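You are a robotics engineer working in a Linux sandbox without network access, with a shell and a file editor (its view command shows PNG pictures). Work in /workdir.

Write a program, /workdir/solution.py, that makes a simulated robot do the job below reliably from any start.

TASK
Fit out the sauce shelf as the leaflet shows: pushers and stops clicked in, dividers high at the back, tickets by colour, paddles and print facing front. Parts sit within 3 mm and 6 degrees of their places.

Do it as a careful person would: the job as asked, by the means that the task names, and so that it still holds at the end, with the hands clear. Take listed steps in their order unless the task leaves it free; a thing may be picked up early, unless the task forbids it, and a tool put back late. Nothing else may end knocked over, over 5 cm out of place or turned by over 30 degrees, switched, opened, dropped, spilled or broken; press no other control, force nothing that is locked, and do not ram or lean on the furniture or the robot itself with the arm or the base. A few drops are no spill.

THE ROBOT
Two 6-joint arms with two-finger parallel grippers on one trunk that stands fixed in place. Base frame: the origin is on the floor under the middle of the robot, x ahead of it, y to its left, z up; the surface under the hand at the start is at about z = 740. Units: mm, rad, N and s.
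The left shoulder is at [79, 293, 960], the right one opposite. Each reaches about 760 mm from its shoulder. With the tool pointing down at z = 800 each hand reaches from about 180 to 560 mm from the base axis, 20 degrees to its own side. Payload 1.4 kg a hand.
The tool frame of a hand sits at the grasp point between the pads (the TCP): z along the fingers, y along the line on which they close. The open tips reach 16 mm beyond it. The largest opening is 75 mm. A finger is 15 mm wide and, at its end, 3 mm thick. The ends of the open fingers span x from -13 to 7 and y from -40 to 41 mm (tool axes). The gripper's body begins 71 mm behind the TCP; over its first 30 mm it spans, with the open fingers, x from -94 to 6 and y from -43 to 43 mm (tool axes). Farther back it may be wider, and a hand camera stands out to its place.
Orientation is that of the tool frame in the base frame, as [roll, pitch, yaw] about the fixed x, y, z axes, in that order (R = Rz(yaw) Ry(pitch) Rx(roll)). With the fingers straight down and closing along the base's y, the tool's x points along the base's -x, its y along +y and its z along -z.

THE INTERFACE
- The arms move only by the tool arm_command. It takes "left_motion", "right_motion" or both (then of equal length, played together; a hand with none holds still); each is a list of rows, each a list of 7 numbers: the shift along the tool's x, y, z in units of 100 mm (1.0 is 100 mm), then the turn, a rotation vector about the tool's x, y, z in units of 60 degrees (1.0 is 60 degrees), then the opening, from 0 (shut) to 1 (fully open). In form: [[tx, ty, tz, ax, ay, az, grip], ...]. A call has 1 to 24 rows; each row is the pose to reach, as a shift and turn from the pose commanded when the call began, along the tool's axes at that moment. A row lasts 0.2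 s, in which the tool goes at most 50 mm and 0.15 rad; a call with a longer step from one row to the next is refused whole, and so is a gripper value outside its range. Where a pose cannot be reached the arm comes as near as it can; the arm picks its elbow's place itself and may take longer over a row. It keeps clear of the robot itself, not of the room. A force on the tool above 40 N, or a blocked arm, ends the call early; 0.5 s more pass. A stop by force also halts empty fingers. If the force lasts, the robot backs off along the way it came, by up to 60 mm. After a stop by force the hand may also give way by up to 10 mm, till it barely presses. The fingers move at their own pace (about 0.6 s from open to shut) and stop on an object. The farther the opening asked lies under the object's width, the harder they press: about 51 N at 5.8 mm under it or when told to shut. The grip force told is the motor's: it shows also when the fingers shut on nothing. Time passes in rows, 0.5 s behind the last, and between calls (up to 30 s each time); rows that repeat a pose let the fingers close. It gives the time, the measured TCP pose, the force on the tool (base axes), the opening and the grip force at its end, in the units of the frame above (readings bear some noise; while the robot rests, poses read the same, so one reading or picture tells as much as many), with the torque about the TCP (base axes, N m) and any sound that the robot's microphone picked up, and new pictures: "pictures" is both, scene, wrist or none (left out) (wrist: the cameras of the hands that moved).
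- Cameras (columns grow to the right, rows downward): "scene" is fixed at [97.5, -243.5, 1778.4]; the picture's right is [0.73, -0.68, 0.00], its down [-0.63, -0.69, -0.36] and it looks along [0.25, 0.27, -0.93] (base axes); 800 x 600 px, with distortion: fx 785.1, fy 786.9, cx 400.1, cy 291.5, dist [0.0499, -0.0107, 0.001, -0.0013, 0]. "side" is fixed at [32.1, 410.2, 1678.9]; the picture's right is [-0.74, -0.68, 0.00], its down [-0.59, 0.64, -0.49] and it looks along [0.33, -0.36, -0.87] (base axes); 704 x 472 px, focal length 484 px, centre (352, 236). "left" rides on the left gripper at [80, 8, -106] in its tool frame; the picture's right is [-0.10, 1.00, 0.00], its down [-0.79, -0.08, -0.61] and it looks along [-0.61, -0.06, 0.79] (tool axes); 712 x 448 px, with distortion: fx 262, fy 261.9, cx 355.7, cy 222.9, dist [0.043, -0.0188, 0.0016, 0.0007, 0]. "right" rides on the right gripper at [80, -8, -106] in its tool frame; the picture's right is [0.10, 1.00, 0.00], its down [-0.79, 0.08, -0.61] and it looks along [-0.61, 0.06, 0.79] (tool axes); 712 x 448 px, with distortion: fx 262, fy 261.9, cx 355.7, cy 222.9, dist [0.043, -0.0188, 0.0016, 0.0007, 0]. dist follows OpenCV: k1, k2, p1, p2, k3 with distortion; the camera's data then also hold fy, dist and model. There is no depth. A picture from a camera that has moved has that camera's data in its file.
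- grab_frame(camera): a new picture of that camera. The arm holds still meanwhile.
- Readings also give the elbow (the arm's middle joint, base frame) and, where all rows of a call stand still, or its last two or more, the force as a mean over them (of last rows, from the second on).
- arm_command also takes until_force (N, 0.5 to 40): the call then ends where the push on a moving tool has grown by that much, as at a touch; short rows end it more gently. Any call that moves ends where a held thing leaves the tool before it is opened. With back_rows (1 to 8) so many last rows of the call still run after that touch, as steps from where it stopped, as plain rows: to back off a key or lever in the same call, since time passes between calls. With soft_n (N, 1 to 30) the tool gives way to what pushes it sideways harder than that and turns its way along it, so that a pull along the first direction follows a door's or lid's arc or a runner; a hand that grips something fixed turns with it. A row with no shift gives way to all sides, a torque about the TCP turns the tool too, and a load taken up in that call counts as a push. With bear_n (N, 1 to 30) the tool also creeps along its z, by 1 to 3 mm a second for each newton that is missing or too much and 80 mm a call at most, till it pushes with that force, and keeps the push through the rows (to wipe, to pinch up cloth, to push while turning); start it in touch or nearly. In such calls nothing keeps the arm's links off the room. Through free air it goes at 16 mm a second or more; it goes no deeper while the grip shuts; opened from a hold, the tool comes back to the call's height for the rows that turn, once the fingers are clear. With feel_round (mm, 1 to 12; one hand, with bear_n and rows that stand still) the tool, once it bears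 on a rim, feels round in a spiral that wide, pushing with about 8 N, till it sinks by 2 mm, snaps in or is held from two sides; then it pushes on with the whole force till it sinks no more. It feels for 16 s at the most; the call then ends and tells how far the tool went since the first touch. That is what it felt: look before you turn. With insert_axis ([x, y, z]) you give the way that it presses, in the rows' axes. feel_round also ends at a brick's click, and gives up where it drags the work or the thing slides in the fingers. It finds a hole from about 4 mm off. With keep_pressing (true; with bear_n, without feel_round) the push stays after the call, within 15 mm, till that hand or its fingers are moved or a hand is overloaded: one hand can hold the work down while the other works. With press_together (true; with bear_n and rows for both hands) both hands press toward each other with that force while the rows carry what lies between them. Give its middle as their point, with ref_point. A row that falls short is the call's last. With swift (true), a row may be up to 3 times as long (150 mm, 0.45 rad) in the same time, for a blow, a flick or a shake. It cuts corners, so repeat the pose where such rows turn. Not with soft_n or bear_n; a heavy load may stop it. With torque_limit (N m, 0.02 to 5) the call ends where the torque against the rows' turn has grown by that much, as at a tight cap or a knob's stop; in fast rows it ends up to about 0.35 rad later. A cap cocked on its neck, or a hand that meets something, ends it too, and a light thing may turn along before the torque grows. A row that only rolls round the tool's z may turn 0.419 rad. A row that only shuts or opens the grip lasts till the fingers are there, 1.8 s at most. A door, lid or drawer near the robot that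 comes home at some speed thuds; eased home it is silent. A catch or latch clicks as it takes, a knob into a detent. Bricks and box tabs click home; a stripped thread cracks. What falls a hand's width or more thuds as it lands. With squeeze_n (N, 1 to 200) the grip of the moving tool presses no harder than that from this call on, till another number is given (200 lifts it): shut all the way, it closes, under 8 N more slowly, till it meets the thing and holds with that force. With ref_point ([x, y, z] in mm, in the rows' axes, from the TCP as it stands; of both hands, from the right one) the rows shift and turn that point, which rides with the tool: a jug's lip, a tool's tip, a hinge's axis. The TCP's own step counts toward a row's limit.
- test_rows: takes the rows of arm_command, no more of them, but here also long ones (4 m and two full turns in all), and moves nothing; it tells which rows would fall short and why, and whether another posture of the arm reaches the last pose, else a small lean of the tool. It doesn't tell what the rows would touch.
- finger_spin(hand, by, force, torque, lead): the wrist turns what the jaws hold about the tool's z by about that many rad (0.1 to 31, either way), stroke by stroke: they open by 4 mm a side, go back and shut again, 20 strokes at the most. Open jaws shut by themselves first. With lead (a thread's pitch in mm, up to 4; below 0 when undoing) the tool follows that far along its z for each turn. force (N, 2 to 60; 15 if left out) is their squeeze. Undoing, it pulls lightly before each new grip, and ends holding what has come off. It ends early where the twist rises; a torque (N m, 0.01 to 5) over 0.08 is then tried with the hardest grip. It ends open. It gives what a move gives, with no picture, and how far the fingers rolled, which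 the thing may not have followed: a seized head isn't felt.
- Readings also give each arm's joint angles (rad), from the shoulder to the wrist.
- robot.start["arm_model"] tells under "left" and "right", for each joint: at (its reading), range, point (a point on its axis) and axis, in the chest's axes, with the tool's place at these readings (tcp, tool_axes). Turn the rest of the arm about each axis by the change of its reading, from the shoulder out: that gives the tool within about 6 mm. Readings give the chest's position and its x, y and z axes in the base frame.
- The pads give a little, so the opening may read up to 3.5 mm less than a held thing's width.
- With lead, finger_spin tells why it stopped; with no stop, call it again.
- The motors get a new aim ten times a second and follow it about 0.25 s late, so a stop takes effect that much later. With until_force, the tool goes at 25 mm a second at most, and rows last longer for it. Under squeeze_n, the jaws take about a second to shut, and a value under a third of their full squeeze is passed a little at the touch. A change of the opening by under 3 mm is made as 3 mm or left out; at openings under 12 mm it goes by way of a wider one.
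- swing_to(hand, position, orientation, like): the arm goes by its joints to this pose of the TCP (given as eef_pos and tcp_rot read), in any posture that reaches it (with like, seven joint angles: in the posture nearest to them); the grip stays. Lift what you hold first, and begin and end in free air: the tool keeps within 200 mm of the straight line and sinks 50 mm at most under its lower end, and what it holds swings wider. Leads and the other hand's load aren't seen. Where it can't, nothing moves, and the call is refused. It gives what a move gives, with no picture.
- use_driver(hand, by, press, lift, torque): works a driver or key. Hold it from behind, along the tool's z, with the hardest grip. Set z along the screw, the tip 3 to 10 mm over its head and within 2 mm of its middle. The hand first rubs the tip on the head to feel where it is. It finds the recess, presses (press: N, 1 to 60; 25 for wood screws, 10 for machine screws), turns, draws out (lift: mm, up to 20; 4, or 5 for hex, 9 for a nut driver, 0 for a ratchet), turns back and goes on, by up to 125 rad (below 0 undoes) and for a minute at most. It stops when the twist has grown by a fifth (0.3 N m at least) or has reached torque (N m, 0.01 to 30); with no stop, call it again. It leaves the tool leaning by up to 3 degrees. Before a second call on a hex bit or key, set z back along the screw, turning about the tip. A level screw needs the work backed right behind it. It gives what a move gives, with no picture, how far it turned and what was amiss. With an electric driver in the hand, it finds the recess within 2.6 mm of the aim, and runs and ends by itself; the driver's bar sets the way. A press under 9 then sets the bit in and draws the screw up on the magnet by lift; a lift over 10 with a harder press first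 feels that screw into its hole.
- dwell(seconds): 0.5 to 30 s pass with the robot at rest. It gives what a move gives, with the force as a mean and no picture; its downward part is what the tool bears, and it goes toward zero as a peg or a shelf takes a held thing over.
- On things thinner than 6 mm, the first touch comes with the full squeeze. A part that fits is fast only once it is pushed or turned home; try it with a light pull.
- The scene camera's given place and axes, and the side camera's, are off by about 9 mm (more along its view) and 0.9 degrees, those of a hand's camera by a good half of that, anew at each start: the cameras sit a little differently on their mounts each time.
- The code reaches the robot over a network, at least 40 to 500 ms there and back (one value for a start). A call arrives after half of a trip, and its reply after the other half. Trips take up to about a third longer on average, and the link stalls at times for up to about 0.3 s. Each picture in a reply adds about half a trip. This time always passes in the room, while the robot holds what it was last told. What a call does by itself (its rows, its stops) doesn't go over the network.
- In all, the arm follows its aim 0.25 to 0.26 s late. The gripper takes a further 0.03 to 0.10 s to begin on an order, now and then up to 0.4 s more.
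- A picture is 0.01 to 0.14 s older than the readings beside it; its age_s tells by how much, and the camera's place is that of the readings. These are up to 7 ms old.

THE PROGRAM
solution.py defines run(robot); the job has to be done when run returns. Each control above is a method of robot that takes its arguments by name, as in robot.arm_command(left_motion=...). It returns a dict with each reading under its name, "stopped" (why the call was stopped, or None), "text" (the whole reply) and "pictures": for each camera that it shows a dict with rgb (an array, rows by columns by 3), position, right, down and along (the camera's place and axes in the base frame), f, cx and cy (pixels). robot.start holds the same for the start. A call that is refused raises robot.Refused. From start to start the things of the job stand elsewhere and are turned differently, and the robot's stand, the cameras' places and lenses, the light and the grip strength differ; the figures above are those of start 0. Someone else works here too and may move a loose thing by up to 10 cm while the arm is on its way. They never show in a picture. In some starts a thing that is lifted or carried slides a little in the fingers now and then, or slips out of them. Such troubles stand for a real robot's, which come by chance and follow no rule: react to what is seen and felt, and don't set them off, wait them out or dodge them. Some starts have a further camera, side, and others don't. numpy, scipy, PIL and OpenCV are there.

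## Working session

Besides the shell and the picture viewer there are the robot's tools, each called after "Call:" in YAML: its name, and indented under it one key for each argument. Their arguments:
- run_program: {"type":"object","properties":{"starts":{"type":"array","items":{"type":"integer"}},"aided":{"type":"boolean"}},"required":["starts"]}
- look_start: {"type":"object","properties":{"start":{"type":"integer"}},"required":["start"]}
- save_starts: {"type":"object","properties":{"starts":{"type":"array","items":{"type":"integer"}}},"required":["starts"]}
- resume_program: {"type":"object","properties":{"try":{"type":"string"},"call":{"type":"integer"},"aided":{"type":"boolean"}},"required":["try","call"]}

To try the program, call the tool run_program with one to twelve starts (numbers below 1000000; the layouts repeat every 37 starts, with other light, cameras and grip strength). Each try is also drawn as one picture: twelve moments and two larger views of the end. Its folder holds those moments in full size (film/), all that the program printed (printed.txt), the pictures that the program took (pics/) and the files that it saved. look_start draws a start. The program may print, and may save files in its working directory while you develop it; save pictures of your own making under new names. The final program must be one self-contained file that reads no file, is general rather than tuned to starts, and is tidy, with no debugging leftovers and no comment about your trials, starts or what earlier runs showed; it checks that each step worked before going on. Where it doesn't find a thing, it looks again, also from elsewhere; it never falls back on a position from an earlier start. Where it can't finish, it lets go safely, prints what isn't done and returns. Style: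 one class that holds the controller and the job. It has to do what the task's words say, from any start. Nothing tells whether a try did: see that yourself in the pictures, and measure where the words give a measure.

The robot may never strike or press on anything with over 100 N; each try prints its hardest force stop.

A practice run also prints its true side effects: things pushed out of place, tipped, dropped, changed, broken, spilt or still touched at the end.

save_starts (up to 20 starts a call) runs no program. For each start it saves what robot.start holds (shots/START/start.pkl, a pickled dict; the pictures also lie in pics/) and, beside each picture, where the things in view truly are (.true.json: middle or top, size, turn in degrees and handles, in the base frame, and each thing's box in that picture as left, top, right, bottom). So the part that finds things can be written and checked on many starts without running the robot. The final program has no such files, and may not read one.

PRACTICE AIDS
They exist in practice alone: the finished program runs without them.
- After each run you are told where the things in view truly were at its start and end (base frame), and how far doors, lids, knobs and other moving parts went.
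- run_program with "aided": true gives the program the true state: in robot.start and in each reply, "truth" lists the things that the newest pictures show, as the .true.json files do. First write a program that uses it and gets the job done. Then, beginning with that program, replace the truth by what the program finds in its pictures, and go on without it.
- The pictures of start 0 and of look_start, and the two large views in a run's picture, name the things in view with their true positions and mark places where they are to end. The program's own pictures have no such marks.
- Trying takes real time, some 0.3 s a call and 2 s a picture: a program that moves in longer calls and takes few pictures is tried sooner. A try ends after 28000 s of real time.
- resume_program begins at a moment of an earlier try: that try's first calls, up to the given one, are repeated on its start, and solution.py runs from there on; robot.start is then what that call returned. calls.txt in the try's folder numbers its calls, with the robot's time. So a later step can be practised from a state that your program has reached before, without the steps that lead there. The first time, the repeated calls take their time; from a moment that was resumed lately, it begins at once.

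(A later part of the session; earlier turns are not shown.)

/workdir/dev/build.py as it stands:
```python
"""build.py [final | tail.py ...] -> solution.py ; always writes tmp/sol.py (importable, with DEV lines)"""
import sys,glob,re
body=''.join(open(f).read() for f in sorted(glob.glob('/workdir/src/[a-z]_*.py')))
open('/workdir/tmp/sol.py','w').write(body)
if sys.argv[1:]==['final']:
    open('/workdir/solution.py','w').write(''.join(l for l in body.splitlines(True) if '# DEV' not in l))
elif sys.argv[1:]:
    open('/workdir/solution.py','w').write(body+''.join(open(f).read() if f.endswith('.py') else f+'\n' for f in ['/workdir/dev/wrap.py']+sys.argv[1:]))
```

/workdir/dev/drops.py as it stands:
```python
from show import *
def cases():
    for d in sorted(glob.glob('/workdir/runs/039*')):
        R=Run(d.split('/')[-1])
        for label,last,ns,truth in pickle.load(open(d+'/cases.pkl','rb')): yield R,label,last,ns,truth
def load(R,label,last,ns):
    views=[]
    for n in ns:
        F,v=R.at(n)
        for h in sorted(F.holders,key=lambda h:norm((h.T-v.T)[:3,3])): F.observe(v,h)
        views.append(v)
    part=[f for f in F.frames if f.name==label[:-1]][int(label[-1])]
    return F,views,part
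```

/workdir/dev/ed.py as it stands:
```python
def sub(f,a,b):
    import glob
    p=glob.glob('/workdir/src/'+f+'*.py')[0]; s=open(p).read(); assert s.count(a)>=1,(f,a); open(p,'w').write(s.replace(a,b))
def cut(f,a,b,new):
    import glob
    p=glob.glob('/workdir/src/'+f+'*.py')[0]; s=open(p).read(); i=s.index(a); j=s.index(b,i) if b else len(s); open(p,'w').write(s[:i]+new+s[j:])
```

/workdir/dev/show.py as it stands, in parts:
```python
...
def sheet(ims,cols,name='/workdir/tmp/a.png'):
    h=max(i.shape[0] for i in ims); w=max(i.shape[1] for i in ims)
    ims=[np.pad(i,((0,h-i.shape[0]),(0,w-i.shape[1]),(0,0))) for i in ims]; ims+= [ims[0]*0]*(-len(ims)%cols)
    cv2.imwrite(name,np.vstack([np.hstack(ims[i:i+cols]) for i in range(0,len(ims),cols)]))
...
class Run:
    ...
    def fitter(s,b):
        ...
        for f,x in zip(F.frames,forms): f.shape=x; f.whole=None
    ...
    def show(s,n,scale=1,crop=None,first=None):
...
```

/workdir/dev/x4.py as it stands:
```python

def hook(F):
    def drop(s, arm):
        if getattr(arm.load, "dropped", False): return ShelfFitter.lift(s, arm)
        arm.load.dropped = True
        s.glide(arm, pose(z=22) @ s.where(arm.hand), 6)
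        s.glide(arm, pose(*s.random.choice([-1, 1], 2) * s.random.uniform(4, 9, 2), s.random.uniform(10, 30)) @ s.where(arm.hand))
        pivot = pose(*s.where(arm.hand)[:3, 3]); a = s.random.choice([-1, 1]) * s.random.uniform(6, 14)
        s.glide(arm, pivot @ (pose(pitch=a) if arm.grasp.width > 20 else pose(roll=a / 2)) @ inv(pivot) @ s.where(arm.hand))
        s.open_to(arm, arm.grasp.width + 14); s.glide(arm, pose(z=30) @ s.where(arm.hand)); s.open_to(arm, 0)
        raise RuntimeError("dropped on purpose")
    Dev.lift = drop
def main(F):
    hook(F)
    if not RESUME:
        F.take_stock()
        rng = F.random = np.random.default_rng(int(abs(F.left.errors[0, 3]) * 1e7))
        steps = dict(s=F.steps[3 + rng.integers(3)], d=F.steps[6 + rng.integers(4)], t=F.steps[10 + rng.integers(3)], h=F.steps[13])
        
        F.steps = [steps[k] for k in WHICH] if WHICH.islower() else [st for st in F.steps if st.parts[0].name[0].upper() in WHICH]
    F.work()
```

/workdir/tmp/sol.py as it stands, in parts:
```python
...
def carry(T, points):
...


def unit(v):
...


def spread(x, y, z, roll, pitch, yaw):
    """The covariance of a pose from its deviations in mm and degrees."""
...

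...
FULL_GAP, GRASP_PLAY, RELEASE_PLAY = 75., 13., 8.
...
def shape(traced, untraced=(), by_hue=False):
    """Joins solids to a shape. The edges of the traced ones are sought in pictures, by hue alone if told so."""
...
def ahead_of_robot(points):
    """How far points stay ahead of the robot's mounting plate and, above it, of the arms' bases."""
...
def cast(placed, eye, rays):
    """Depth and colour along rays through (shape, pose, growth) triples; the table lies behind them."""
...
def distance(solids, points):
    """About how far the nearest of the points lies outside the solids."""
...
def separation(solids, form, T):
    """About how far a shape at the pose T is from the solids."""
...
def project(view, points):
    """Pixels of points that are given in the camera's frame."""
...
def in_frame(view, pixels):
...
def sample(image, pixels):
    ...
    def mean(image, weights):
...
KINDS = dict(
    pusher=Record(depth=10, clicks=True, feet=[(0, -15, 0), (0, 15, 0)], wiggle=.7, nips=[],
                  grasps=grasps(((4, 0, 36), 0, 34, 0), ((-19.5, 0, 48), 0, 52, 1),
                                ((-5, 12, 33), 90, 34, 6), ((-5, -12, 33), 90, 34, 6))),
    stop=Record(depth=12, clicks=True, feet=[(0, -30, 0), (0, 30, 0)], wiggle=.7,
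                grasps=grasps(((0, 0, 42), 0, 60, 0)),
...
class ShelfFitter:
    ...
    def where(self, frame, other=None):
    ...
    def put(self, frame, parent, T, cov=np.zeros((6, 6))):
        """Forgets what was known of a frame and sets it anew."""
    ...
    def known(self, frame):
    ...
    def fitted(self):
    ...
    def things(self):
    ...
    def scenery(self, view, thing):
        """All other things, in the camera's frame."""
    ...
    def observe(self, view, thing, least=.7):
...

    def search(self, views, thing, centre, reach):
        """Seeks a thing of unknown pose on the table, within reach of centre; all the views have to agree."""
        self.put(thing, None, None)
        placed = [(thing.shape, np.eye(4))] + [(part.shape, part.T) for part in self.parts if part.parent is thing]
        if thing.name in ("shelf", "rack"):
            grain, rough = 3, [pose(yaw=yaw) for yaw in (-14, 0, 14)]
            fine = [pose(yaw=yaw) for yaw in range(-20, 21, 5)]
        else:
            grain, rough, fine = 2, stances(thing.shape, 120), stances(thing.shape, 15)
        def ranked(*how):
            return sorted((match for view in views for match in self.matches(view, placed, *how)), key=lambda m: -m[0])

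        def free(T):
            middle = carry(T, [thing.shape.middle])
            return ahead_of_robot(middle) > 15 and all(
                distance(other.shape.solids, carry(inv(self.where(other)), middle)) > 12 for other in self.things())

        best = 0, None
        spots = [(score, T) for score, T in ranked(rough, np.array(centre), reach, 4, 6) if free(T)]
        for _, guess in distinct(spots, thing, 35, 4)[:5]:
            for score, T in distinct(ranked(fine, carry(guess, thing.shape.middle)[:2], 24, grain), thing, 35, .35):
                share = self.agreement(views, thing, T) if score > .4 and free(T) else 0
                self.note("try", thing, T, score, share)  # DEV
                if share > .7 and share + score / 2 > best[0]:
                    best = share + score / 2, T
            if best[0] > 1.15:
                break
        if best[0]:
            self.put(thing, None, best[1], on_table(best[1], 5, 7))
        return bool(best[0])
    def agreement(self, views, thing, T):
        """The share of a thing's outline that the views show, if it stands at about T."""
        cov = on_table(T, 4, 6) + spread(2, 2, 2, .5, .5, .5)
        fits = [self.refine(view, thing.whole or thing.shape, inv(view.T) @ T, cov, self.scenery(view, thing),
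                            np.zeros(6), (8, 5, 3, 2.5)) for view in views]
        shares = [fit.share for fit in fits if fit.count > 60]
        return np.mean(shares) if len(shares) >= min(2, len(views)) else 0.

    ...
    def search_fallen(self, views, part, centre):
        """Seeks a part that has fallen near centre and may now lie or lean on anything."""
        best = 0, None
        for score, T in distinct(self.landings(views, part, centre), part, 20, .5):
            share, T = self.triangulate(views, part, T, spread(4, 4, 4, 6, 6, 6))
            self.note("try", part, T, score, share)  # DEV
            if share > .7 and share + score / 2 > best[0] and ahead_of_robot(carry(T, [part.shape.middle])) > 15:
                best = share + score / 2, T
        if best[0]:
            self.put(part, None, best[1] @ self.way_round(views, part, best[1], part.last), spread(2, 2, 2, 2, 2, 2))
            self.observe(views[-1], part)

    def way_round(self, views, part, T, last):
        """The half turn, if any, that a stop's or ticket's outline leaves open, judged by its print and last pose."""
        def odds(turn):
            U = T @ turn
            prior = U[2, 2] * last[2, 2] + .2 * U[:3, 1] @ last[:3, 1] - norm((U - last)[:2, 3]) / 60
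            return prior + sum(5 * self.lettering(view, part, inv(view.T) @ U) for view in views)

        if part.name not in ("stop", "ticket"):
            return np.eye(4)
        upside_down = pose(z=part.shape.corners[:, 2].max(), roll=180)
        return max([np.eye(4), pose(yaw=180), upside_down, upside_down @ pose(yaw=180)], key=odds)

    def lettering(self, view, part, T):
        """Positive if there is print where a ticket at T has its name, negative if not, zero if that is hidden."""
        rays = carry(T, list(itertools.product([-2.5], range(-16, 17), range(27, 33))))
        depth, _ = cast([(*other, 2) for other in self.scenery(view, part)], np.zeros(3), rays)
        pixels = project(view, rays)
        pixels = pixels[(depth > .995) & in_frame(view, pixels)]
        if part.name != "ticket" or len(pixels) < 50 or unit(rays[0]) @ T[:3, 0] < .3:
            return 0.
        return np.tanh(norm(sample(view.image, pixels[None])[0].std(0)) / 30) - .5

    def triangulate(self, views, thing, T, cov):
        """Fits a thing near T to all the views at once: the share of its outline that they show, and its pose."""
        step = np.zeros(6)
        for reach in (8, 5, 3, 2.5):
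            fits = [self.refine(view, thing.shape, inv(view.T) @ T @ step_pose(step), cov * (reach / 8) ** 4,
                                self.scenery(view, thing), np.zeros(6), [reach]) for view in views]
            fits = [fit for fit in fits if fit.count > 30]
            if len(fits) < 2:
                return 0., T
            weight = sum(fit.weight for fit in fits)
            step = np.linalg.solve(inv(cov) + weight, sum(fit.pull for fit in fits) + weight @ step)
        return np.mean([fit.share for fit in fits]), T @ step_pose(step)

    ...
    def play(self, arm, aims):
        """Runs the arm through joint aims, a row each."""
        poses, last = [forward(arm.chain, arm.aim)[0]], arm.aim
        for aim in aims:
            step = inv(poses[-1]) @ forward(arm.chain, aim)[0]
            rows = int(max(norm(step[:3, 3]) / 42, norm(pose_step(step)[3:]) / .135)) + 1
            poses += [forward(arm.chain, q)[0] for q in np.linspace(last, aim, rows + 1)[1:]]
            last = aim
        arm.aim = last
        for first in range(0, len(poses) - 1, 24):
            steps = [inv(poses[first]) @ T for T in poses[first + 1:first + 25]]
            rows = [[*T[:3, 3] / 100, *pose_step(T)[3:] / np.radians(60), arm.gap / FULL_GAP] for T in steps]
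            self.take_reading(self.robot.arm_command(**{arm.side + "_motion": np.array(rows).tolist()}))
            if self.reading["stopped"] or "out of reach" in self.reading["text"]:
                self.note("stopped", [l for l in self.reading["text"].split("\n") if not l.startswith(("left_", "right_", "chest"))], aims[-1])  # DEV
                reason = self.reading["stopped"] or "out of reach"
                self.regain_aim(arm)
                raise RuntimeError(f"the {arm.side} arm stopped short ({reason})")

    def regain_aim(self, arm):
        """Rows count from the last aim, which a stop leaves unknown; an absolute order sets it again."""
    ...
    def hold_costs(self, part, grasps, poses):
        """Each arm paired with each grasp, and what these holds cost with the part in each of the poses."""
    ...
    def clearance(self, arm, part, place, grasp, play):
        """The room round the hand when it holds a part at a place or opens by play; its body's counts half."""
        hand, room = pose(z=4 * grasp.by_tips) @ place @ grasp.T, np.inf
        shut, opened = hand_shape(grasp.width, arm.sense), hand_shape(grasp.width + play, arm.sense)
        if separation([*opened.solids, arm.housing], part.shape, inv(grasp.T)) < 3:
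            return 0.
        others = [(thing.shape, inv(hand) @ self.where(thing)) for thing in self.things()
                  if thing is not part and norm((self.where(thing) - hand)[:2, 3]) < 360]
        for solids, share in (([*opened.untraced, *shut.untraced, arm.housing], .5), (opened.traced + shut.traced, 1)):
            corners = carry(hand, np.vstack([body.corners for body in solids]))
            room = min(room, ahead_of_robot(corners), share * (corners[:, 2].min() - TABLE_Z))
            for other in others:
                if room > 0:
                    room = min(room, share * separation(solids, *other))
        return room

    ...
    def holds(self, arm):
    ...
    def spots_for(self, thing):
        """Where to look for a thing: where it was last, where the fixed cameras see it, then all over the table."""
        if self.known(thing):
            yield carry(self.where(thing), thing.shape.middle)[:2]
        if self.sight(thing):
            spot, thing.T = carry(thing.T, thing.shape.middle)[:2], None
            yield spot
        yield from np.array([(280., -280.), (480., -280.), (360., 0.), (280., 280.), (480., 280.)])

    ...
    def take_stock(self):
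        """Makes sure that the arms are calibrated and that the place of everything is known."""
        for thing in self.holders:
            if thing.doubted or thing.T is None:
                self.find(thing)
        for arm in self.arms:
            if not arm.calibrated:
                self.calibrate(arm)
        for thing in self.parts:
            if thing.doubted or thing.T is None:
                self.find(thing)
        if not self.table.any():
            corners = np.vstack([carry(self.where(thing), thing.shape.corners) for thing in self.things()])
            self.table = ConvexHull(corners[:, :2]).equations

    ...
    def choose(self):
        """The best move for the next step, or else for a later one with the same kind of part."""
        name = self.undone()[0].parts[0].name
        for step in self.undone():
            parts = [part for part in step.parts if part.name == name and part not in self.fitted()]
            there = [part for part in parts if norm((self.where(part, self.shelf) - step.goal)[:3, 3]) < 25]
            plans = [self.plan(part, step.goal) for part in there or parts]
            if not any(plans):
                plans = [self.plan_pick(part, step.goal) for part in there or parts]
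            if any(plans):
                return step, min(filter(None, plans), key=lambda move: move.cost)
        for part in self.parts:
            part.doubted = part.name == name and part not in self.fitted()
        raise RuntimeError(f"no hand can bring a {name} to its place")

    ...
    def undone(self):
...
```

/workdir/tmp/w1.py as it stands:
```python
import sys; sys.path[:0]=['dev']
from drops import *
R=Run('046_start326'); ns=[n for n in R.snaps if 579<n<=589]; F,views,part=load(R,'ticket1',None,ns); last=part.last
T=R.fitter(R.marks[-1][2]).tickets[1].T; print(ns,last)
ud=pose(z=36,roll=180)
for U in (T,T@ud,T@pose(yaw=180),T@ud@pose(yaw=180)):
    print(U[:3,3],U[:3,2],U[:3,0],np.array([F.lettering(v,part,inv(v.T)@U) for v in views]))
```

```bash
cd /workdir; export OMP_NUM_THREADS=1; cat > tmp/e.py <<'E'
import sys; sys.path.insert(0,'dev')
from ed import *
cut('d','        rays = carry(T, list(itertools.product([-2.5]','    def triangulate','''        rays = carry(T, list(itertools.product([-2.5], range(-16, 17), range(27, 33))))
        depth, _ = cast([(*other, 4) for other in self.scenery(view, part)], np.zeros(3), rays)
        pixels = project(view, rays).reshape(33, 6, 2)
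        hidden = ((1 - depth) * norm(rays, axis=1) > 8).reshape(33, 6) | ~in_frame(view, pixels)
        if part.name != "ticket" or hidden.any(1).mean() > .7 or unit(rays[0]) @ T[:3, 0] < .25:
            return 0.
        return np.tanh(norm(sample(view.image, pixels)[~hidden.any(1)].std(0).mean(0)) / 22) - .5

''')
sub('d','''            self.put(part, None, best[1] @ self.way_round(views, part, best[1], part.last), spread(2, 2, 2, 2, 2, 2))
            self.observe(views[-1], part)
''','''            T = self.triangulate(views, part, best[1], spread(4, 4, 4, 9, 9, 9))[1]
            self.put(part, None, T @ self.way_round(views, part, T), spread(2, 2, 2, 2, 2, 2))
            self.observe(views[-1], part)
''')
sub('d','def way_round(self, views, part, T, last):','def way_round(self, views, part, T):')
sub('d','            U = T @ turn\n','            U, last = T @ turn, part.last\n')
sub('d','if fit.count > 60]','if fit.count > 45]')
E
python tmp/e.py; python dev/build.py; python tmp/w1.py | tail -4; cd dev; (python fallen.py a > ../tmp/o1 2>&1 & python fallen.py b > ../tmp/o2 2>&1; wait); cat ../tmp/o1 ../tmp/o2 | tr -s ' ' | cut -c1-90
```

```text
[ 639.3  -273.12  739.1 ] [-0.99 -0.04  0.13] [-0.13 -0.01 -0.99] [0. 0. 0.]
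[ 603.64 -274.4   743.87] [ 0.99  0.04 -0.13] [-0.13 -0.01 -0.99] [0.32 0.   0.32]
[ 639.3  -273.12  739.1 ] [-0.99 -0.04  0.13] [0.13 0.01 0.99] [0. 0. 0.]
[ 603.64 -274.4   743.87] [ 0.99  0.04 -0.13] [0.13 0.01 0.99] [0. 0. 0.]
0 stop2 0.56 0.95 3/16:16 x[1 0 0] | right 5 goal 0s
1 ticket2 0.69 0.99 4/25:25 x[1 0 0] L0.3,0.4,0.4 | right 6 goal 0s
2 stop1 0.35 0.97 3/15:15 x[1 0 0] | right 5 goal 0s
3 ticket0 0.20 0.96 3/0:1 x[1 0 0] L0.1,0.2,0.0 | NO PLAN 0s
4 divider0 0.08 0.46 
5 header0 0.39 0.92 3/142:143 x[ 0 -1 -1] | NO PLAN 0s
6 stop1 0.46 0.92 11/0:1 x[1 0 0] | right 5 goal 0s
7 ticket0 0.40 0.97 11/0:1 x[1 0 0] L0.2,0.3,0.3 | right 18 goal 0s
8 stop2 0.59 0.94 9/99:100 x[0 0 1] | right 20 over 5s
9 ticket1 0.45 0.98 14/0:0 x[1 0 0] L0.5,0.5,0.5 | right 6 goal 0s
10 divider0 0.15 0.67 
11 header0 0.34 0.74 8/100:101 x[ 0 0 -1] | left 12 over 26s
12 divider1 0.13 0.52 
13 stop1 0.17 0.81 5/180:1 x[1 0 0] | left 5 goal 0s
14 ticket2 0.50 1.00 5/90:89 x[ 0 0 -1] L0.4,0.4,0.5 | NO PLAN 1s
15 stop2 0.68 1.00 6/90:90 x[ 0 0 -1] | right 12 over 5s
16 ticket1 0.32 0.97 6/14:12 x[1 0 0] L0.4,0.5,0.4 | right 6 goal 0s
17 divider0 0.21 0.93 3/0:1 x[1 0 0] | left 5 goal 0s
18 header0 -0.00 0.00 
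19 divider1 0.26 0.57 
20 stop2 0.37 0.98 6/106:106 x[ 0 0 -1] | NO PLAN 0s
21 ticket1 0.57 1.00 6/90:91 x[0 0 1] L0.0,0.0,0.0 | right 16 over 1s
22 stop0 0.16 0.81 7/14:13 x[1 0 0] | right 5 goal 0s
23 ticket0 0.84 0.99 7/90:87 x[0 0 1] L0.0,0.0,0.0 | right 17 over 3s
24 divider0 0.25 0.73 8/0:171 x[1 0 0] | NO PLAN 0s
25 header0 0.39 0.91 8/4:4 x[0 1 0] | NO PLAN 25s
26 divider1 0.08 0.63 
27 stop1 0.75 1.00 6/87:87 x[0 0 1] | right 11 over 5s
28 ticket1 0.24 1.00 7/0:1 x[1 0 0] L0.5,0.0,0.4 | right 5 goal 0s
29 stop2 0.66 1.00 7/91:90 x[ 0 0 -1] | right 24 over 1s
30 ticket0 0.33 0.97 7/10:9 x[1 0 0] L0.3,0.2,0.3 | right 6 goal 0s
31 divider0 0.16 0.73 14/0:5 x[1 0 0] | left 4 goal 0s
32 header0 0.43 0.94 7/4:4 x[0 1 0] | left 9 goal 0s
33 divider1 0.45 0.92 7/116:116 x[1 0 0] | NO PLAN 0s
34 stop0 0.36 0.94 2/0:0 x[1 0 0] | right 5 goal 0s
35 ticket2 0.71 1.00 2/90:87 x[0 0 1] L0.0,0.0,0.0 | right 12 over 2s
36 stop2 0.53 0.72 3/74:79 x[0 0 1] | right 11 over 2s
37 ticket1 0.10 0.95 2/8:8 x[1 0 0] L0.5,0.0,0.0 | NO PLAN 0s
38 divider0 0.73 0.92 2/99:99 x[1 0 0] | left 18 over 12s
39 divider1 0.26 0.90 2/0:2 x[1 0 0] | left 5 goal 0s
```

```bash
cd /workdir; cat > tmp/e.py <<'E'
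import sys; sys.path.insert(0,'dev')
from ed import *
sub('h','''        if self.known(thing):
            yield carry(self.where(thing), thing.shape.middle)[:2]
''','''        if thing.last is not None:
            yield carry(thing.last, thing.shape.middle)[:2]
''')
sub('h','''        for thing in self.parts:
            if thing.doubted or thing.T is None:
''','''        for thing in self.parts:
            if thing.doubted or thing.T is None and thing.last is None:
''')
sub('h','"""Makes sure that the arms are calibrated and that the place of everything is known."""','"""Calibrates the arms and finds what is unknown; a lost part waits until its like are out of the way."""')
sub('h','''            parts = [part for part in step.parts if part.name == name and part not in self.fitted()]
''','''            parts = [part for part in step.parts if part in due and self.known(part)]
''')
sub('h','''        name = self.undone()[0].parts[0].name
''','''        due = [part for part in self.parts if part.name == self.undone()[0].parts[0].name and part not in self.fitted()]
''')
sub('h','''        for part in self.parts:
            part.doubted = part.name == name and part not in self.fitted()
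        raise RuntimeError(f"no hand can bring a {name} to its place")''','''        for part in due:
            part.doubted = True
        raise RuntimeError(f"there is no {due[0].name} that a hand can bring to its place")''')
E
python tmp/e.py; python dev/build.py dev/x4.py 'WHICH="DH"; MOST_MISHAPS=14'; python - <<'E'
from types import SimpleNamespace as R
import numpy as np
a=R(states=slice(0,6),T=np.eye(4)); b=R(states=slice(6,12),T=np.eye(4)); print(a in [b,a])
E
```

```text
True
```

Call:
run_program:
  starts: [326,300]

```text
start 326: the program ran to its end; ended at 1702 s after 727 calls; force stops 0; side effects: none; picture: runs/048_start326/film.png
truly, at the start (base frame, mm): lane divider middle [450.0, 281.0, 775.0], turned -90.0 degrees; lane divider middle [450.0, 323.0, 775.0], turned -90.0 degrees; lane divider middle [450.0, 365.0, 775.0], turned -90.0 degrees; lane divider middle [450.0, 407.0, 775.0], turned -90.0 degrees; marinara ticket middle [515.0, -283.0, 758.0], turned -90.0 degrees; pesto ticket middle [575.0, -283.0, 758.0], turned -90.0 degrees; alfredo ticket middle [455.0, -283.0, 758.0], turned -90.0 degrees; header sign middle [450.0, 453.0, 800.0], turned 0.0 degrees; pusher middle [364.0, -152.0, 769.0], turned -98.0 degrees; front stop middle [455.0, -187.0, 766.0], turned -90.0 degrees; pusher middle [298.0, -259.0, 769.0], turned -80.0 degrees; front stop middle [515.0, -187.0, 766.0], turned -90.0 degrees; pusher middle [375.0, -297.0, 759.0], turned -106.0 degrees; front stop middle [575.0, -187.0, 766.0], turned -90.0 degrees; sauce shelf middle [460.0, 60.0, 752.0], turned -90.0 degrees; punch carrier middle [495.0, -685.0, 751.0], turned -90.0 degrees
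truly, at the end (base frame, mm): lane divider middle [448.0, 236.0, 749.0], turned 90.0 degrees; lane divider middle [507.0, 229.0, 757.0], turned -76.0 degrees; lane divider middle [443.0, 376.0, 754.0], turned 93.0 degrees; lane divider middle [450.0, 413.0, 775.0], turned -90.0 degrees; marinara ticket middle [515.0, -283.0, 758.0], turned -90.0 degrees; pesto ticket middle [575.0, -283.0, 758.0], turned -90.0 degrees; alfredo ticket middle [455.0, -283.0, 758.0], turned -90.0 degrees; header sign middle [450.0, 453.0, 800.0], turned 0.0 degrees; pusher middle [364.0, -152.0, 769.0], turned -98.0 degrees; front stop middle [455.0, -187.0, 766.0], turned -90.0 degrees; pusher middle [298.0, -259.0, 769.0], turned -80.0 degrees; front stop middle [515.0, -187.0, 766.0], turned -90.0 degrees; pusher middle [375.0, -297.0, 759.0], turned -106.0 degrees; front stop middle [575.0, -187.0, 766.0], turned -90.0 degrees; sealed dip cup middle [335.0, 598.0, 760.0], turned -90.0 degrees; frozen spinach stromboli middle [475.0, 598.0, 756.0], turned -93.0 degrees
Mishap: dropped on purpose
Mishap: dropped on purpose
Mishap: dropped on purpose
Mishap: the divider isn't where it was
Mishap: the hand missed the divider
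Mishap: the hand missed the divider
Mishap: there is no divider that a hand can bring to its place
Mishap: the left arm stopped short (stopped in row 4 (left hand): the held thing left the tool; the commanded pose is now the measured one)
Mishap: a divider is nowhere to be seen
Mishap: there is no divider that a hand can bring to its place
Mishap: a divider is nowhere to be seen
Mishap: there is no divider that a hand can bring to its place
Mishap: a divider is nowhere to be seen
Mishap: a divider is nowhere to be seen
Not fitted: divider, divider, divider, divider, header
calls 727 robot t 1702.2 real 1090 in calls 773

start 300: the program ran to its end; ended at 1699 s after 893 calls; force stops 0; side effects: none; picture: runs/048_start300/film.png
truly, at the start (base frame, mm): lane divider middle [500.0, 181.0, 775.0], turned -90.0 degrees; lane divider middle [500.0, 223.0, 775.0], turned -90.0 degrees; lane divider middle [500.0, 265.0, 775.0], turned -90.0 degrees; lane divider middle [500.0, 307.0, 775.0], turned -90.0 degrees; marinara ticket middle [565.0, -383.0, 758.0], turned -90.0 degrees; pesto ticket middle [625.0, -383.0, 758.0], turned -90.0 degrees; alfredo ticket middle [505.0, -383.0, 758.0], turned -90.0 degrees; header sign middle [500.0, 353.0, 800.0], turned 0.0 degrees; pusher middle [352.0, -209.0, 769.0], turned -75.0 degrees; front stop middle [505.0, -287.0, 766.0], turned -90.0 degrees; pusher middle [357.0, -345.0, 759.0], turned 34.0 degrees; front stop middle [565.0, -287.0, 766.0], turned -90.0 degrees; pusher middle [427.0, -435.0, 759.0], turned 82.0 degrees; front stop middle [625.0, -287.0, 766.0], turned -90.0 degrees; sealed dip cup middle [385.0, 498.0, 760.0], turned -90.0 degrees; frozen spinach stromboli middle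 [525.0, 498.0, 756.0], turned -93.0 degrees
truly, at the end (base frame, mm): lane divider middle [510.0, -172.0, 785.0], turned -90.0 degrees; lane divider middle [510.0, 3.0, 785.0], turned -90.0 degrees; lane divider middle [509.0, -84.0, 785.0], turned -90.0 degrees; lane divider middle [500.0, 313.0, 775.0], turned -90.0 degrees; marinara ticket middle [565.0, -383.0, 758.0], turned -90.0 degrees; pesto ticket middle [625.0, -383.0, 758.0], turned -90.0 degrees; alfredo ticket middle [505.0, -383.0, 758.0], turned -90.0 degrees; header sign middle [500.0, 362.0, 800.0], turned 0.0 degrees; pusher middle [352.0, -209.0, 769.0], turned -75.0 degrees; front stop middle [505.0, -287.0, 766.0], turned -90.0 degrees; pusher middle [357.0, -345.0, 759.0], turned 34.0 degrees; front stop middle [565.0, -287.0, 766.0], turned -90.0 degrees; pusher middle [427.0, -435.0, 759.0], turned 82.0 degrees; front stop middle [625.0, -287.0, 766.0], turned -90.0 degrees; sealed dip cup middle [385.0, 498.0, 760.0], turned -90.0 degrees; brown pizza box left front ear middle [354.0, 648.0, 741.0], turned to 0.0 degrees (shut 90.0, open 0.0)
truly, parts that move: brown pizza box left front ear turns from 90 (shut) to 0 (open) degrees: 0 at the start, 0 to 0 on the way, 0 at the end
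Mishap: dropped on purpose
Mishap: dropped on purpose
Mishap: dropped on purpose
Mishap: a divider is nowhere to be seen
Mishap: dropped on purpose
Mishap: a divider is nowhere to be seen
Mishap: the divider isn't where it was
Mishap: there is no divider that a hand can bring to its place
Mishap: something is in the left hand's way
Mishap: the right arm stopped short (stopped in row 5 (left hand): the held thing left the tool; the commanded pose is now the measured one)
Mishap: there is no divider that a hand can bring to its place
Mishap: there is no divider that a hand can bring to its place
Mishap: there is no divider that a hand can bring to its place
Mishap: there is no divider that a hand can bring to its place
Not fitted: divider, header
Fitted, but not passed by a last inspection: divider, divider, divider
calls 893 robot t 1698.5 real 1266 in calls 917
```

```bash
cd /workdir; for r in 048_start326 048_start300; do G='move \|MISHAP\|stopped \[\| gap \|held \|grasp ' dev/ev $r | uniq -f1| sed 's/ \[1. 0. 0.\]//' | cut -c1-125; done
```

```text
[45] move divider0 left cost 5.7 [ 5.9 0. 51.1] [ 0.5 0. -0.8] to [ 0. -132. 11.] True
[55] grasp divider [-0.4 0.4 -0.0 0.2 -0.5 0.1]
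[62] MISHAP dropped on purpose
[83] move divider1 left cost 5.8 [ 5.9 0. 51.1] [ 0.5 0. -0.8] to [ 0. -132. 11.] True
[91] grasp divider [ 0.6 0.8 0.6 -0.0 -0.5 0.1]
[98] MISHAP dropped on purpose
[164] move divider2 left cost 5.9 [ 5.9 0. 51.1] [ 0.5 0. -0.8] to [ 0. -132. 11.] True
[175] grasp divider [ 0.1 -0.0 0.4 0.0 -0.5 -0.0]
[182] MISHAP dropped on purpose
[203] move divider3 left cost 13.6 [34.3 0. 59.1] [ 0.2 0. -0.9] to [ 0. 132. 11.] False
[207] MISHAP the divider isn't where it was
[233] move divider1 left cost 12.2 [ 72.3 -15.3 39.5 ] [-0.2 0.9 0. ] to other hand False
[243] grasp divider [-0.7 -0.7 -0.7 0.2 -0.0 0.3]
[245] gap 35.4
[245] MISHAP the hand missed the divider
[261] move divider1 left cost 11.7 [-40.6 -15.3 31.4 ] [-0.2 0.9 0. ] to other hand False
[272] grasp divider [ 0.3 1.9 1.3 -0.4 -0.3 0. ]
[275] gap 0.0
[275] MISHAP the hand missed the divider
[325] MISHAP there is no divider that a hand can bring to its place
[372] move divider0 left cost 10.3 [-46.4 14.5 31.4] [-0. -1. 0.] to other hand False
[381] grasp divider [ 1.2 0.9 -0.8 0.0 0.2 0.2]
[387] held divider [ 2.6 7.1 -0.4 5.1 0.7 -1.0] 38.8
[387] move over right cost 10.1 [ 6.3 0. 52.1] [ 0.2 0. -0.9] at [451.5 22.1 952.3] [ 0.2 -0.7 -0.5] [ 0.2 0.7 -0.6] True
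[388] stopped "left joints allow a turn about the tool's z of: [2.29, -1.9]", 'heard: thud', 'stopped in row 4 (left hand): t
[465] MISHAP a divider is nowhere to be seen
[471] MISHAP there is no divider that a hand can bring to its place
[542] MISHAP a divider is nowhere to be seen
[578] MISHAP there is no divider that a hand can bring to its place
[649] MISHAP a divider is nowhere to be seen
[46] move divider0 left cost 10.9 [ 5.9 0. 51.1] [ 0.5 0. -0.8] to [ 0. 44. 11.] False
[56] grasp divider [ 0.0 1.2 -0.4 0.3 -0.4 0.0]
[63] MISHAP dropped on purpose
[82] move divider1 left cost 11.1 [ 5.9 0. 51.1] [ 0.5 0. -0.8] to [ 0. 44. 11.] False
[93] grasp divider [ 1.0 -0.0 -7.7 -1.0 1.9 -0.1]
[103] MISHAP dropped on purpose
[156] move divider2 left cost 11.3 [ 5.9 0. 51.1] [ 0.5 0. -0.8] to [ 0. 44. 11.] False
[167] grasp divider [-0.7 -1.0 0.8 -4.9 0.3 0.1]
[178] MISHAP dropped on purpose
[253] MISHAP a divider is nowhere to be seen
[259] move divider3 left cost 17.9 [34.3 0. 59.1] [ 0.2 0. -0.9] to [ 0. 132. 11.] False
[270] grasp divider [ -2.3 -3.5 -11.2 -0.9 1.1 -0.3]
[281] MISHAP dropped on purpose
[351] MISHAP a divider is nowhere to be seen
[357] move divider0 left cost 17.5 [-46.4 -14.5 31.4] [0. 1. 0.] to other hand False
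[361] MISHAP the divider isn't where it was
[377] move divider0 left cost 17.5 [-46.4 -14.5 31.4] [0. 1. 0.] to other hand False
[388] grasp divider [-0.3 0.5 -0.3 0.0 0.0 0.0]
[394] held divider [ 0.5 -2.0 0.3 -0.5 -0.5 -0.3] 39.7
[394] move over right cost 17.4 [33.7 0. 57. ] [ 0.7 0. -0.7] at [431.0 124.4 935.7] [ 0. -0.5 -0.8] [ 0.7 0.6 -0.3] True
[414] grasp divider [-0.2 -1.2 -1.8 0.0 -0.0 -0.3]
[450] MISHAP there is no divider that a hand can bring to its place
[550] move divider3 left cost 33.8 [ 60.8 -15.6 39.5 ] [0.4 0.9 0. ] to other hand False
[561] grasp divider [-1.7 4.1 -0.5 -0.1 -0.1 0.4]
[569] MISHAP something is in the left hand's way
[574] move over right cost 19.1 [ 5.7 0. 49.4] [ 0.7 0. -0.6] at [ 421.6 34.0 1015.8] [ 0. -0.5 -0.8] [ 0.7 0.3 -0.5] True
[587] stopped "right joints allow a turn about the tool's z of: [4.04, -0.15]", 'heard: thud, thud', 'stopped in row 5 (left 
[648] move divider3 left cost 10.0 [69.4 14.5 39.5] [-0. -1. 0.] to other hand False
[659] grasp divider [ 0.5 -0.6 -1.5 -1. -0.1 0.0]
[665] held divider [ 0.8 2.5 -0.6 0.9 -0.6 -0.6 ] 56.0
[665] move over right cost 9.6 [ 5.9 0. 51.1] [ 0.5 0. -0.8] at [ 327.0 -112.0 944.5] [ 0.2 -0.7 -0.5] [ 0.0 0.6 -0.7] True
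[679] grasp divider [-0.0 0.1 -1.2 -0.0 0.1 -0.1]
[709] move divider2 left cost 17.2 [-46.4 -14.5 31.4] [0. 1. 0.] to other hand False
[721] grasp divider [-1.2 1.2 -1.6 -0.0 0.1 0.3]
[730] held divider [ 0.9 -2.3 -0.3 0.0 0.6 -0.8 ] 39.4
[730] move over right cost 16.9 [33.7 0. 57. ] [ 0.7 0. -0.7] at [431.7 124.9 935.8] [-0. -0.5 -0.8] [ 0.7 0.6 -0.3] True
[749] grasp divider [-1.5 -1.2 -1.8 -0.0 0.1 -0.3]
[782] MISHAP there is no divider that a hand can bring to its place
```

```bash
cd /workdir; export OMP_NUM_THREADS=1; cat > tmp/w1.py <<'E'
import sys; sys.path[:0]=['dev']
from show import *
R=Run('048_start300'); F=R.fitter(R.marks[-1][2]); part=[d for d in F.dividers if d not in F.fitted()][0]; T=F.where(part); print(T, F.where(F.header)[:3,2:], [s.goal[1,3] for s in F.undone()])
kind=KINDS[part.name]; holds,(c,)=F.hold_costs(part,kind.grasps,T[None])
print([(round(holds[h][1].T[0,3]),round(float(F.clearance(holds[h][0],part,T,holds[h][1],GRASP_PLAY)))) for h in np.flatnonzero(np.isfinite(c))[::3]])
ns=sorted(R.snaps)[-6:]; sheet([cv2.resize(R.show(n),None,fx=.56,fy=.56) for n in [n for n in R.snaps if n>783][:3]],3)
E
python tmp/w1.py
```

```text
[[  1.     0.     0.   503.13]
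 [ -0.     0.97   0.24 301.32]
 [  0.    -0.24   0.97 742.28]
 [  0.     0.     0.     1.  ]] [[ -0.   503.35]
 [ -0.   349.64]
 [  1.   740.04]] [np.float64(132.0), np.float64(0.0)]
[(7, -2), (6, -5), (6, -10), (6, 0), (34, -7), (34, -8), (34, 0), (-38, -6), (-39, -9), (-39, -14), (12, -3), (11, -7), (11, -8), (11, 0)]
```

View /workdir/tmp/a.png

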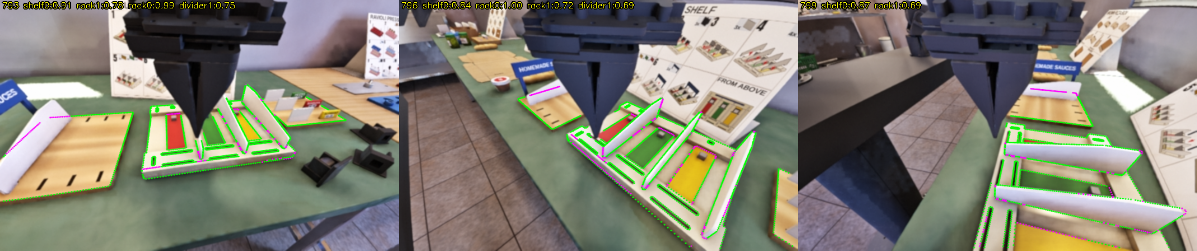

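```bash
cd /workdir; export OMP_NUM_THREADS=1; cat > tmp/e.py <<'E'
import sys; sys.path.insert(0,'dev')
from ed import *
sub('f','''                if room > 0:
                    room = min(room, share * separation(solids, *other))
''','''                gap = separation(solids, form, T) if room > 0 else 0
                room = min(room, max(share * gap, 1.4 + gap / 12 if form is self.header.shape else 0))   # it gives way
''')
sub('f','            for other in others:\n                gap','            for form, T in others:\n                gap')
cut('d','        def free(T):','        best = 0, None\n        spots','')
sub('d','if free(T)','if self.vacant(thing, T, 12)')
sub('d','and free(T) else','and self.vacant(thing, T, 12) else')
sub('d',' and ahead_of_robot(carry(T, [part.shape.middle])) > 15:',' and self.vacant(part, T, 1):')
sub('d','''    def search(self, views''','''    def vacant(self, thing, T, margin):
        """Whether a thing at T would have its middle clear of the robot and, by margin, of all known things."""
        middle = carry(T, [thing.shape.middle])
        return ahead_of_robot(middle) > 15 and all(
            distance(other.shape.solids, carry(inv(self.where(other)), middle)) > margin - 7 * (other in self.holders)
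            for other in self.things())

    def search(self, views''')
sub('d','self.vacant(thing, T, 12)','self.vacant(thing, T, 15)')
sub('e','''                self.regain_aim(arm)
''','''                for halted in self.arms:
                    if halted is arm or halted.side in reason:
                        self.regain_aim(halted)
''')
E
python tmp/e.py; python - <<'E'
s=open('dev/x4.py').read()
s=s.replace('''if getattr(arm.load, "dropped", False): return''','''s.lifts = getattr(s, "lifts", []) + [arm.load.name]
        if getattr(arm.load, "dropped", False) or s.lifts.count(arm.load.name) != s.when.get(arm.load.name, 1): return''').replace('''        steps = dict(''','''        F.when = dict(divider=rng.integers(1, 5), stop=rng.integers(1, 4), ticket=rng.integers(1, 4), pusher=rng.integers(1, 4))
        steps = dict(''')
open('dev/x4.py','w').write(s)
E
python dev/build.py dev/x4.py 'WHICH="DH"; MOST_MISHAPS=8'; python -c "import solution"
```

```text
(no output)
```

Call:
run_program:
  starts: [326,300,339,313]

```text
start 326: the program ran to its end; ended at 980 s after 443 calls; force stops 0; side effects: none; picture: runs/049_start326/film.png
truly, at the start (base frame, mm): lane divider middle [450.0, 281.0, 775.0], turned -90.0 degrees; lane divider middle [450.0, 323.0, 775.0], turned -90.0 degrees; lane divider middle [450.0, 365.0, 775.0], turned -90.0 degrees; lane divider middle [450.0, 407.0, 775.0], turned -90.0 degrees; marinara ticket middle [515.0, -283.0, 758.0], turned -90.0 degrees; pesto ticket middle [575.0, -283.0, 758.0], turned -90.0 degrees; alfredo ticket middle [455.0, -283.0, 758.0], turned -90.0 degrees; header sign middle [450.0, 453.0, 800.0], turned 0.0 degrees; pusher middle [364.0, -152.0, 769.0], turned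 -98.0 degrees; front stop middle [455.0, -187.0, 766.0], turned -90.0 degrees; pusher middle [298.0, -259.0, 769.0], turned -80.0 degrees; front stop middle [515.0, -187.0, 766.0], turned -90.0 degrees; pusher middle [375.0, -297.0, 759.0], turned -106.0 degrees; front stop middle [575.0, -187.0, 766.0], turned -90.0 degrees; sauce shelf middle [460.0, 60.0, 752.0], turned -90.0 degrees; punch carrier middle [495.0, -685.0, 751.0], turned -90.0 degrees
truly, at the end (base frame, mm): lane divider middle [460.0, -72.0, 785.0], turned -90.0 degrees; lane divider middle [460.0, 16.0, 785.0], turned -90.0 degrees; lane divider middle [459.0, 105.0, 785.0], turned -90.0 degrees; lane divider middle [433.0, 423.0, 754.0], turned -122.0 degrees; marinara ticket middle [515.0, -283.0, 758.0], turned -90.0 degrees; pesto ticket middle [575.0, -283.0, 758.0], turned -90.0 degrees; alfredo ticket middle [455.0, -283.0, 758.0], turned -90.0 degrees; header sign middle [450.0, 453.0, 800.0], turned 0.0 degrees; pusher middle [364.0, -152.0, 769.0], turned -98.0 degrees; front stop middle [455.0, -187.0, 766.0], turned -90.0 degrees; pusher middle [298.0, -259.0, 769.0], turned -80.0 degrees; front stop middle [515.0, -187.0, 766.0], turned -90.0 degrees; pusher middle [375.0, -297.0, 759.0], turned -106.0 degrees; front stop middle [575.0, -187.0, 766.0], turned -90.0 degrees; sealed dip cup middle [335.0, 598.0, 760.0], turned -90.0 degrees; frozen spinach stromboli middle [475.0, 598.0, 756.0], turned -93.0 degrees
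Mishap: the right arm stopped short (stopped in row 1 (left hand): the held thing left the tool; the commanded pose is now the measured one)
Mishap: a divider is nowhere to be seen
Mishap: dropped on purpose
Mishap: there is no divider that a hand can bring to its place
Mishap: a divider is nowhere to be seen
Mishap: there is no divider that a hand can bring to its place
Mishap: a divider is nowhere to be seen
Mishap: there is no divider that a hand can bring to its place
Not fitted: divider, divider, header
Fitted, but not passed by a last inspection: divider, divider
calls 443 robot t 980.0 real 747 in calls 557

start 300: the program ran to its end; ended at 811 s after 455 calls; force stops 0; side effects: none; picture: runs/049_start300/film.png
truly, at the start (base frame, mm): lane divider middle [500.0, 181.0, 775.0], turned -90.0 degrees; lane divider middle [500.0, 223.0, 775.0], turned -90.0 degrees; lane divider middle [500.0, 265.0, 775.0], turned -90.0 degrees; lane divider middle [500.0, 307.0, 775.0], turned -90.0 degrees; marinara ticket middle [565.0, -383.0, 758.0], turned -90.0 degrees; pesto ticket middle [625.0, -383.0, 758.0], turned -90.0 degrees; alfredo ticket middle [505.0, -383.0, 758.0], turned -90.0 degrees; header sign middle [500.0, 353.0, 800.0], turned 0.0 degrees; pusher middle [352.0, -209.0, 769.0], turned -75.0 degrees; front stop middle [505.0, -287.0, 766.0], turned -90.0 degrees; pusher middle [357.0, -345.0, 759.0], turned 34.0 degrees; front stop middle [565.0, -287.0, 766.0], turned -90.0 degrees; pusher middle [427.0, -435.0, 759.0], turned 82.0 degrees; front stop middle [625.0, -287.0, 766.0], turned -90.0 degrees; sealed dip cup middle [385.0, 498.0, 760.0], turned -90.0 degrees; frozen spinach stromboli middle [525.0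, 498.0, 756.0], turned -93.0 degrees
truly, at the end (base frame, mm): lane divider middle [509.0, 92.0, 785.0], turned -90.0 degrees; lane divider middle [510.0, -84.0, 785.0], turned -90.0 degrees; lane divider middle [510.0, -172.0, 785.0], turned -90.0 degrees; lane divider middle [509.0, 5.0, 785.0], turned -90.0 degrees; marinara ticket middle [565.0, -383.0, 758.0], turned -90.0 degrees; pesto ticket middle [625.0, -383.0, 758.0], turned -90.0 degrees; alfredo ticket middle [505.0, -383.0, 758.0], turned -90.0 degrees; header sign middle [500.0, 353.0, 800.0], turned 0.0 degrees; pusher middle [352.0, -209.0, 769.0], turned -75.0 degrees; front stop middle [505.0, -287.0, 766.0], turned -90.0 degrees; pusher middle [357.0, -345.0, 759.0], turned 34.0 degrees; front stop middle [565.0, -287.0, 766.0], turned -90.0 degrees; pusher middle [427.0, -435.0, 759.0], turned 82.0 degrees; front stop middle [625.0, -287.0, 766.0], turned -90.0 degrees; sealed dip cup middle [385.0, 498.0, 760.0], turned -90.0 degrees; brown pizza box left front ear middle [354.0, 648.0, 741.0], turned to 0.0 degrees (shut 90.0, open 0.0)
truly, parts that move: brown pizza box left front ear turns from 90 (shut) to 0 (open) degrees: 0 at the start, 0 to 0 on the way, 0 at the end
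Mishap: dropped on purpose
Mishap: something is in the left hand's way
Mishap: something is in the left hand's way
Mishap: there is no header that a hand can bring to its place
Mishap: there is no header that a hand can bring to its place
Mishap: there is no header that a hand can bring to its place
Mishap: there is no header that a hand can bring to its place
Mishap: there is no header that a hand can bring to its place
Not fitted: header
Fitted, but not passed by a last inspection: divider, divider, divider, divider
calls 455 robot t 811.0 real 798 in calls 554

start 339: the program ran to its end; ended at 854 s after 490 calls; force stops 0; side effects: none; picture: runs/049_start339/film.png
truly, at the start (base frame, mm): lane divider middle [400.0, 231.0, 775.0], turned -90.0 degrees; lane divider middle [400.0, 273.0, 775.0], turned -90.0 degrees; lane divider middle [400.0, 315.0, 775.0], turned -90.0 degrees; lane divider middle [400.0, 357.0, 775.0], turned -90.0 degrees; marinara ticket middle [465.0, -333.0, 758.0], turned -90.0 degrees; pesto ticket middle [525.0, -333.0, 758.0], turned -90.0 degrees; alfredo ticket middle [405.0, -333.0, 758.0], turned -90.0 degrees; header sign middle [400.0, 403.0, 800.0], turned 0.0 degrees; pusher middle [330.0, -209.0, 769.0], turned -90.0 degrees; front stop middle [405.0, -237.0, 766.0], turned -90.0 degrees; pusher middle [241.0, -276.0, 769.0], turned -105.0 degrees; front stop middle [465.0, -237.0, 766.0], turned -90.0 degrees; pusher middle [248.0, -380.0, 769.0], turned -110.0 degrees; front stop middle [525.0, -237.0, 766.0], turned -90.0 degrees; sauce shelf middle [410.0, 10.0, 752.0], turned -90.0 degrees; punch carrier middle [445.0, -735.0, 751.0], turned -90.0 degrees
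truly, at the end (base frame, mm): lane divider middle [447.0, -122.0, 785.0], turned -90.0 degrees; lane divider middle [446.0, -34.0, 785.0], turned -90.0 degrees; lane divider middle [446.0, 142.0, 785.0], turned -90.0 degrees; lane divider middle [446.0, 54.0, 785.0], turned -90.0 degrees; marinara ticket middle [465.0, -333.0, 758.0], turned -90.0 degrees; pesto ticket middle [525.0, -333.0, 758.0], turned -90.0 degrees; alfredo ticket middle [405.0, -333.0, 758.0], turned -90.0 degrees; header sign middle [399.0, 454.0, 753.0], turned -2.0 degrees; pusher middle [330.0, -209.0, 769.0], turned -90.0 degrees; front stop middle [405.0, -237.0, 766.0], turned -90.0 degrees; pusher middle [241.0, -276.0, 769.0], turned -105.0 degrees; front stop middle [465.0, -237.0, 766.0], turned -90.0 degrees; pusher middle [248.0, -380.0, 769.0], turned -110.0 degrees; front stop middle [525.0, -237.0, 766.0], turned -90.0 degrees; sealed dip cup middle [283.0, 552.0, 760.0], turned -88.0 degrees; frozen spinach stromboli middle [425.0, 548.0, 756.0], turned -93.0 degrees
Mishap: dropped on purpose
Mishap: the divider isn't where it was
Mishap: the hand missed the divider
Mishap: the hand missed the divider
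Mishap: the header isn't where it was
Mishap: dropped on purpose
Mishap: a header is nowhere to be seen
Mishap: there is no header that a hand can bring to its place
Not fitted: header
Fitted, but not passed by a last inspection: divider, divider, divider, divider
calls 490 robot t 854.3 real 760 in calls 565

start 313: the program ran to its end; ended at 687 s after 401 calls; force stops 0; side effects: none; picture: runs/049_start313/film.png
truly, at the start (base frame, mm): lane divider middle [450.0, 131.0, 775.0], turned -90.0 degrees; lane divider middle [450.0, 173.0, 775.0], turned -90.0 degrees; lane divider middle [450.0, 215.0, 775.0], turned -90.0 degrees; lane divider middle [450.0, 257.0, 775.0], turned -90.0 degrees; marinara ticket middle [515.0, -433.0, 758.0], turned -90.0 degrees; pesto ticket middle [575.0, -433.0, 758.0], turned -90.0 degrees; alfredo ticket middle [455.0, -433.0, 758.0], turned -90.0 degrees; header sign middle [450.0, 303.0, 800.0], turned 0.0 degrees; pusher middle [295.0, -256.0, 769.0], turned -86.0 degrees; front stop middle [455.0, -337.0, 766.0], turned -90.0 degrees; pusher middle [311.0, -347.0, 769.0], turned -67.0 degrees; front stop middle [515.0, -337.0, 766.0], turned -90.0 degrees; pusher middle [347.0, -471.0, 769.0], turned -110.0 degrees; front stop middle [575.0, -337.0, 766.0], turned -90.0 degrees; sealed dip cup middle [335.0, 448.0, 760.0], turned -90.0 degrees; frozen spinach stromboli middle [475.0, 448.0, 756.0], turned -93.0 degrees
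truly, at the end (base frame, mm): lane divider middle [444.0, 85.0, 748.0], turned 90.0 degrees; lane divider middle [459.0, -222.0, 785.0], turned -90.0 degrees; lane divider middle [459.0, -134.0, 785.0], turned -90.0 degrees; lane divider middle [460.0, -46.0, 785.0], turned -90.0 degrees; marinara ticket middle [515.0, -433.0, 758.0], turned -90.0 degrees; pesto ticket middle [575.0, -433.0, 758.0], turned -90.0 degrees; alfredo ticket middle [455.0, -433.0, 758.0], turned -90.0 degrees; header sign middle [450.0, 303.0, 800.0], turned 0.0 degrees; pusher middle [295.0, -256.0, 769.0], turned -86.0 degrees; front stop middle [455.0, -337.0, 766.0], turned -90.0 degrees; pusher middle [311.0, -347.0, 769.0], turned -67.0 degrees; front stop middle [515.0, -337.0, 766.0], turned -90.0 degrees; pusher middle [347.0, -471.0, 769.0], turned -110.0 degrees; front stop middle [575.0, -337.0, 766.0], turned -90.0 degrees; sealed dip cup middle [335.0, 448.0, 760.0], turned -90.0 degrees; brown pizza box left front ear middle [304.0, 598.0, 741.0], turned to 0.0 degrees (shut 90.0, open 0.0)
truly, parts that move: brown pizza box left front ear turns from 90 (shut) to 0 (open) degrees: 0 at the start, 0 to 0 on the way, 0 at the end
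Mishap: dropped on purpose
Mishap: there is no divider that a hand can bring to its place
Mishap: there is no divider that a hand can bring to its place
Mishap: there is no divider that a hand can bring to its place
Mishap: there is no divider that a hand can bring to its place
Mishap: there is no divider that a hand can bring to its place
Mishap: there is no divider that a hand can bring to its place
Mishap: there is no divider that a hand can bring to its place
Not fitted: divider, header
Fitted, but not passed by a last inspection: divider, divider, divider
calls 401 robot t 686.4 real 573 in calls 484
```

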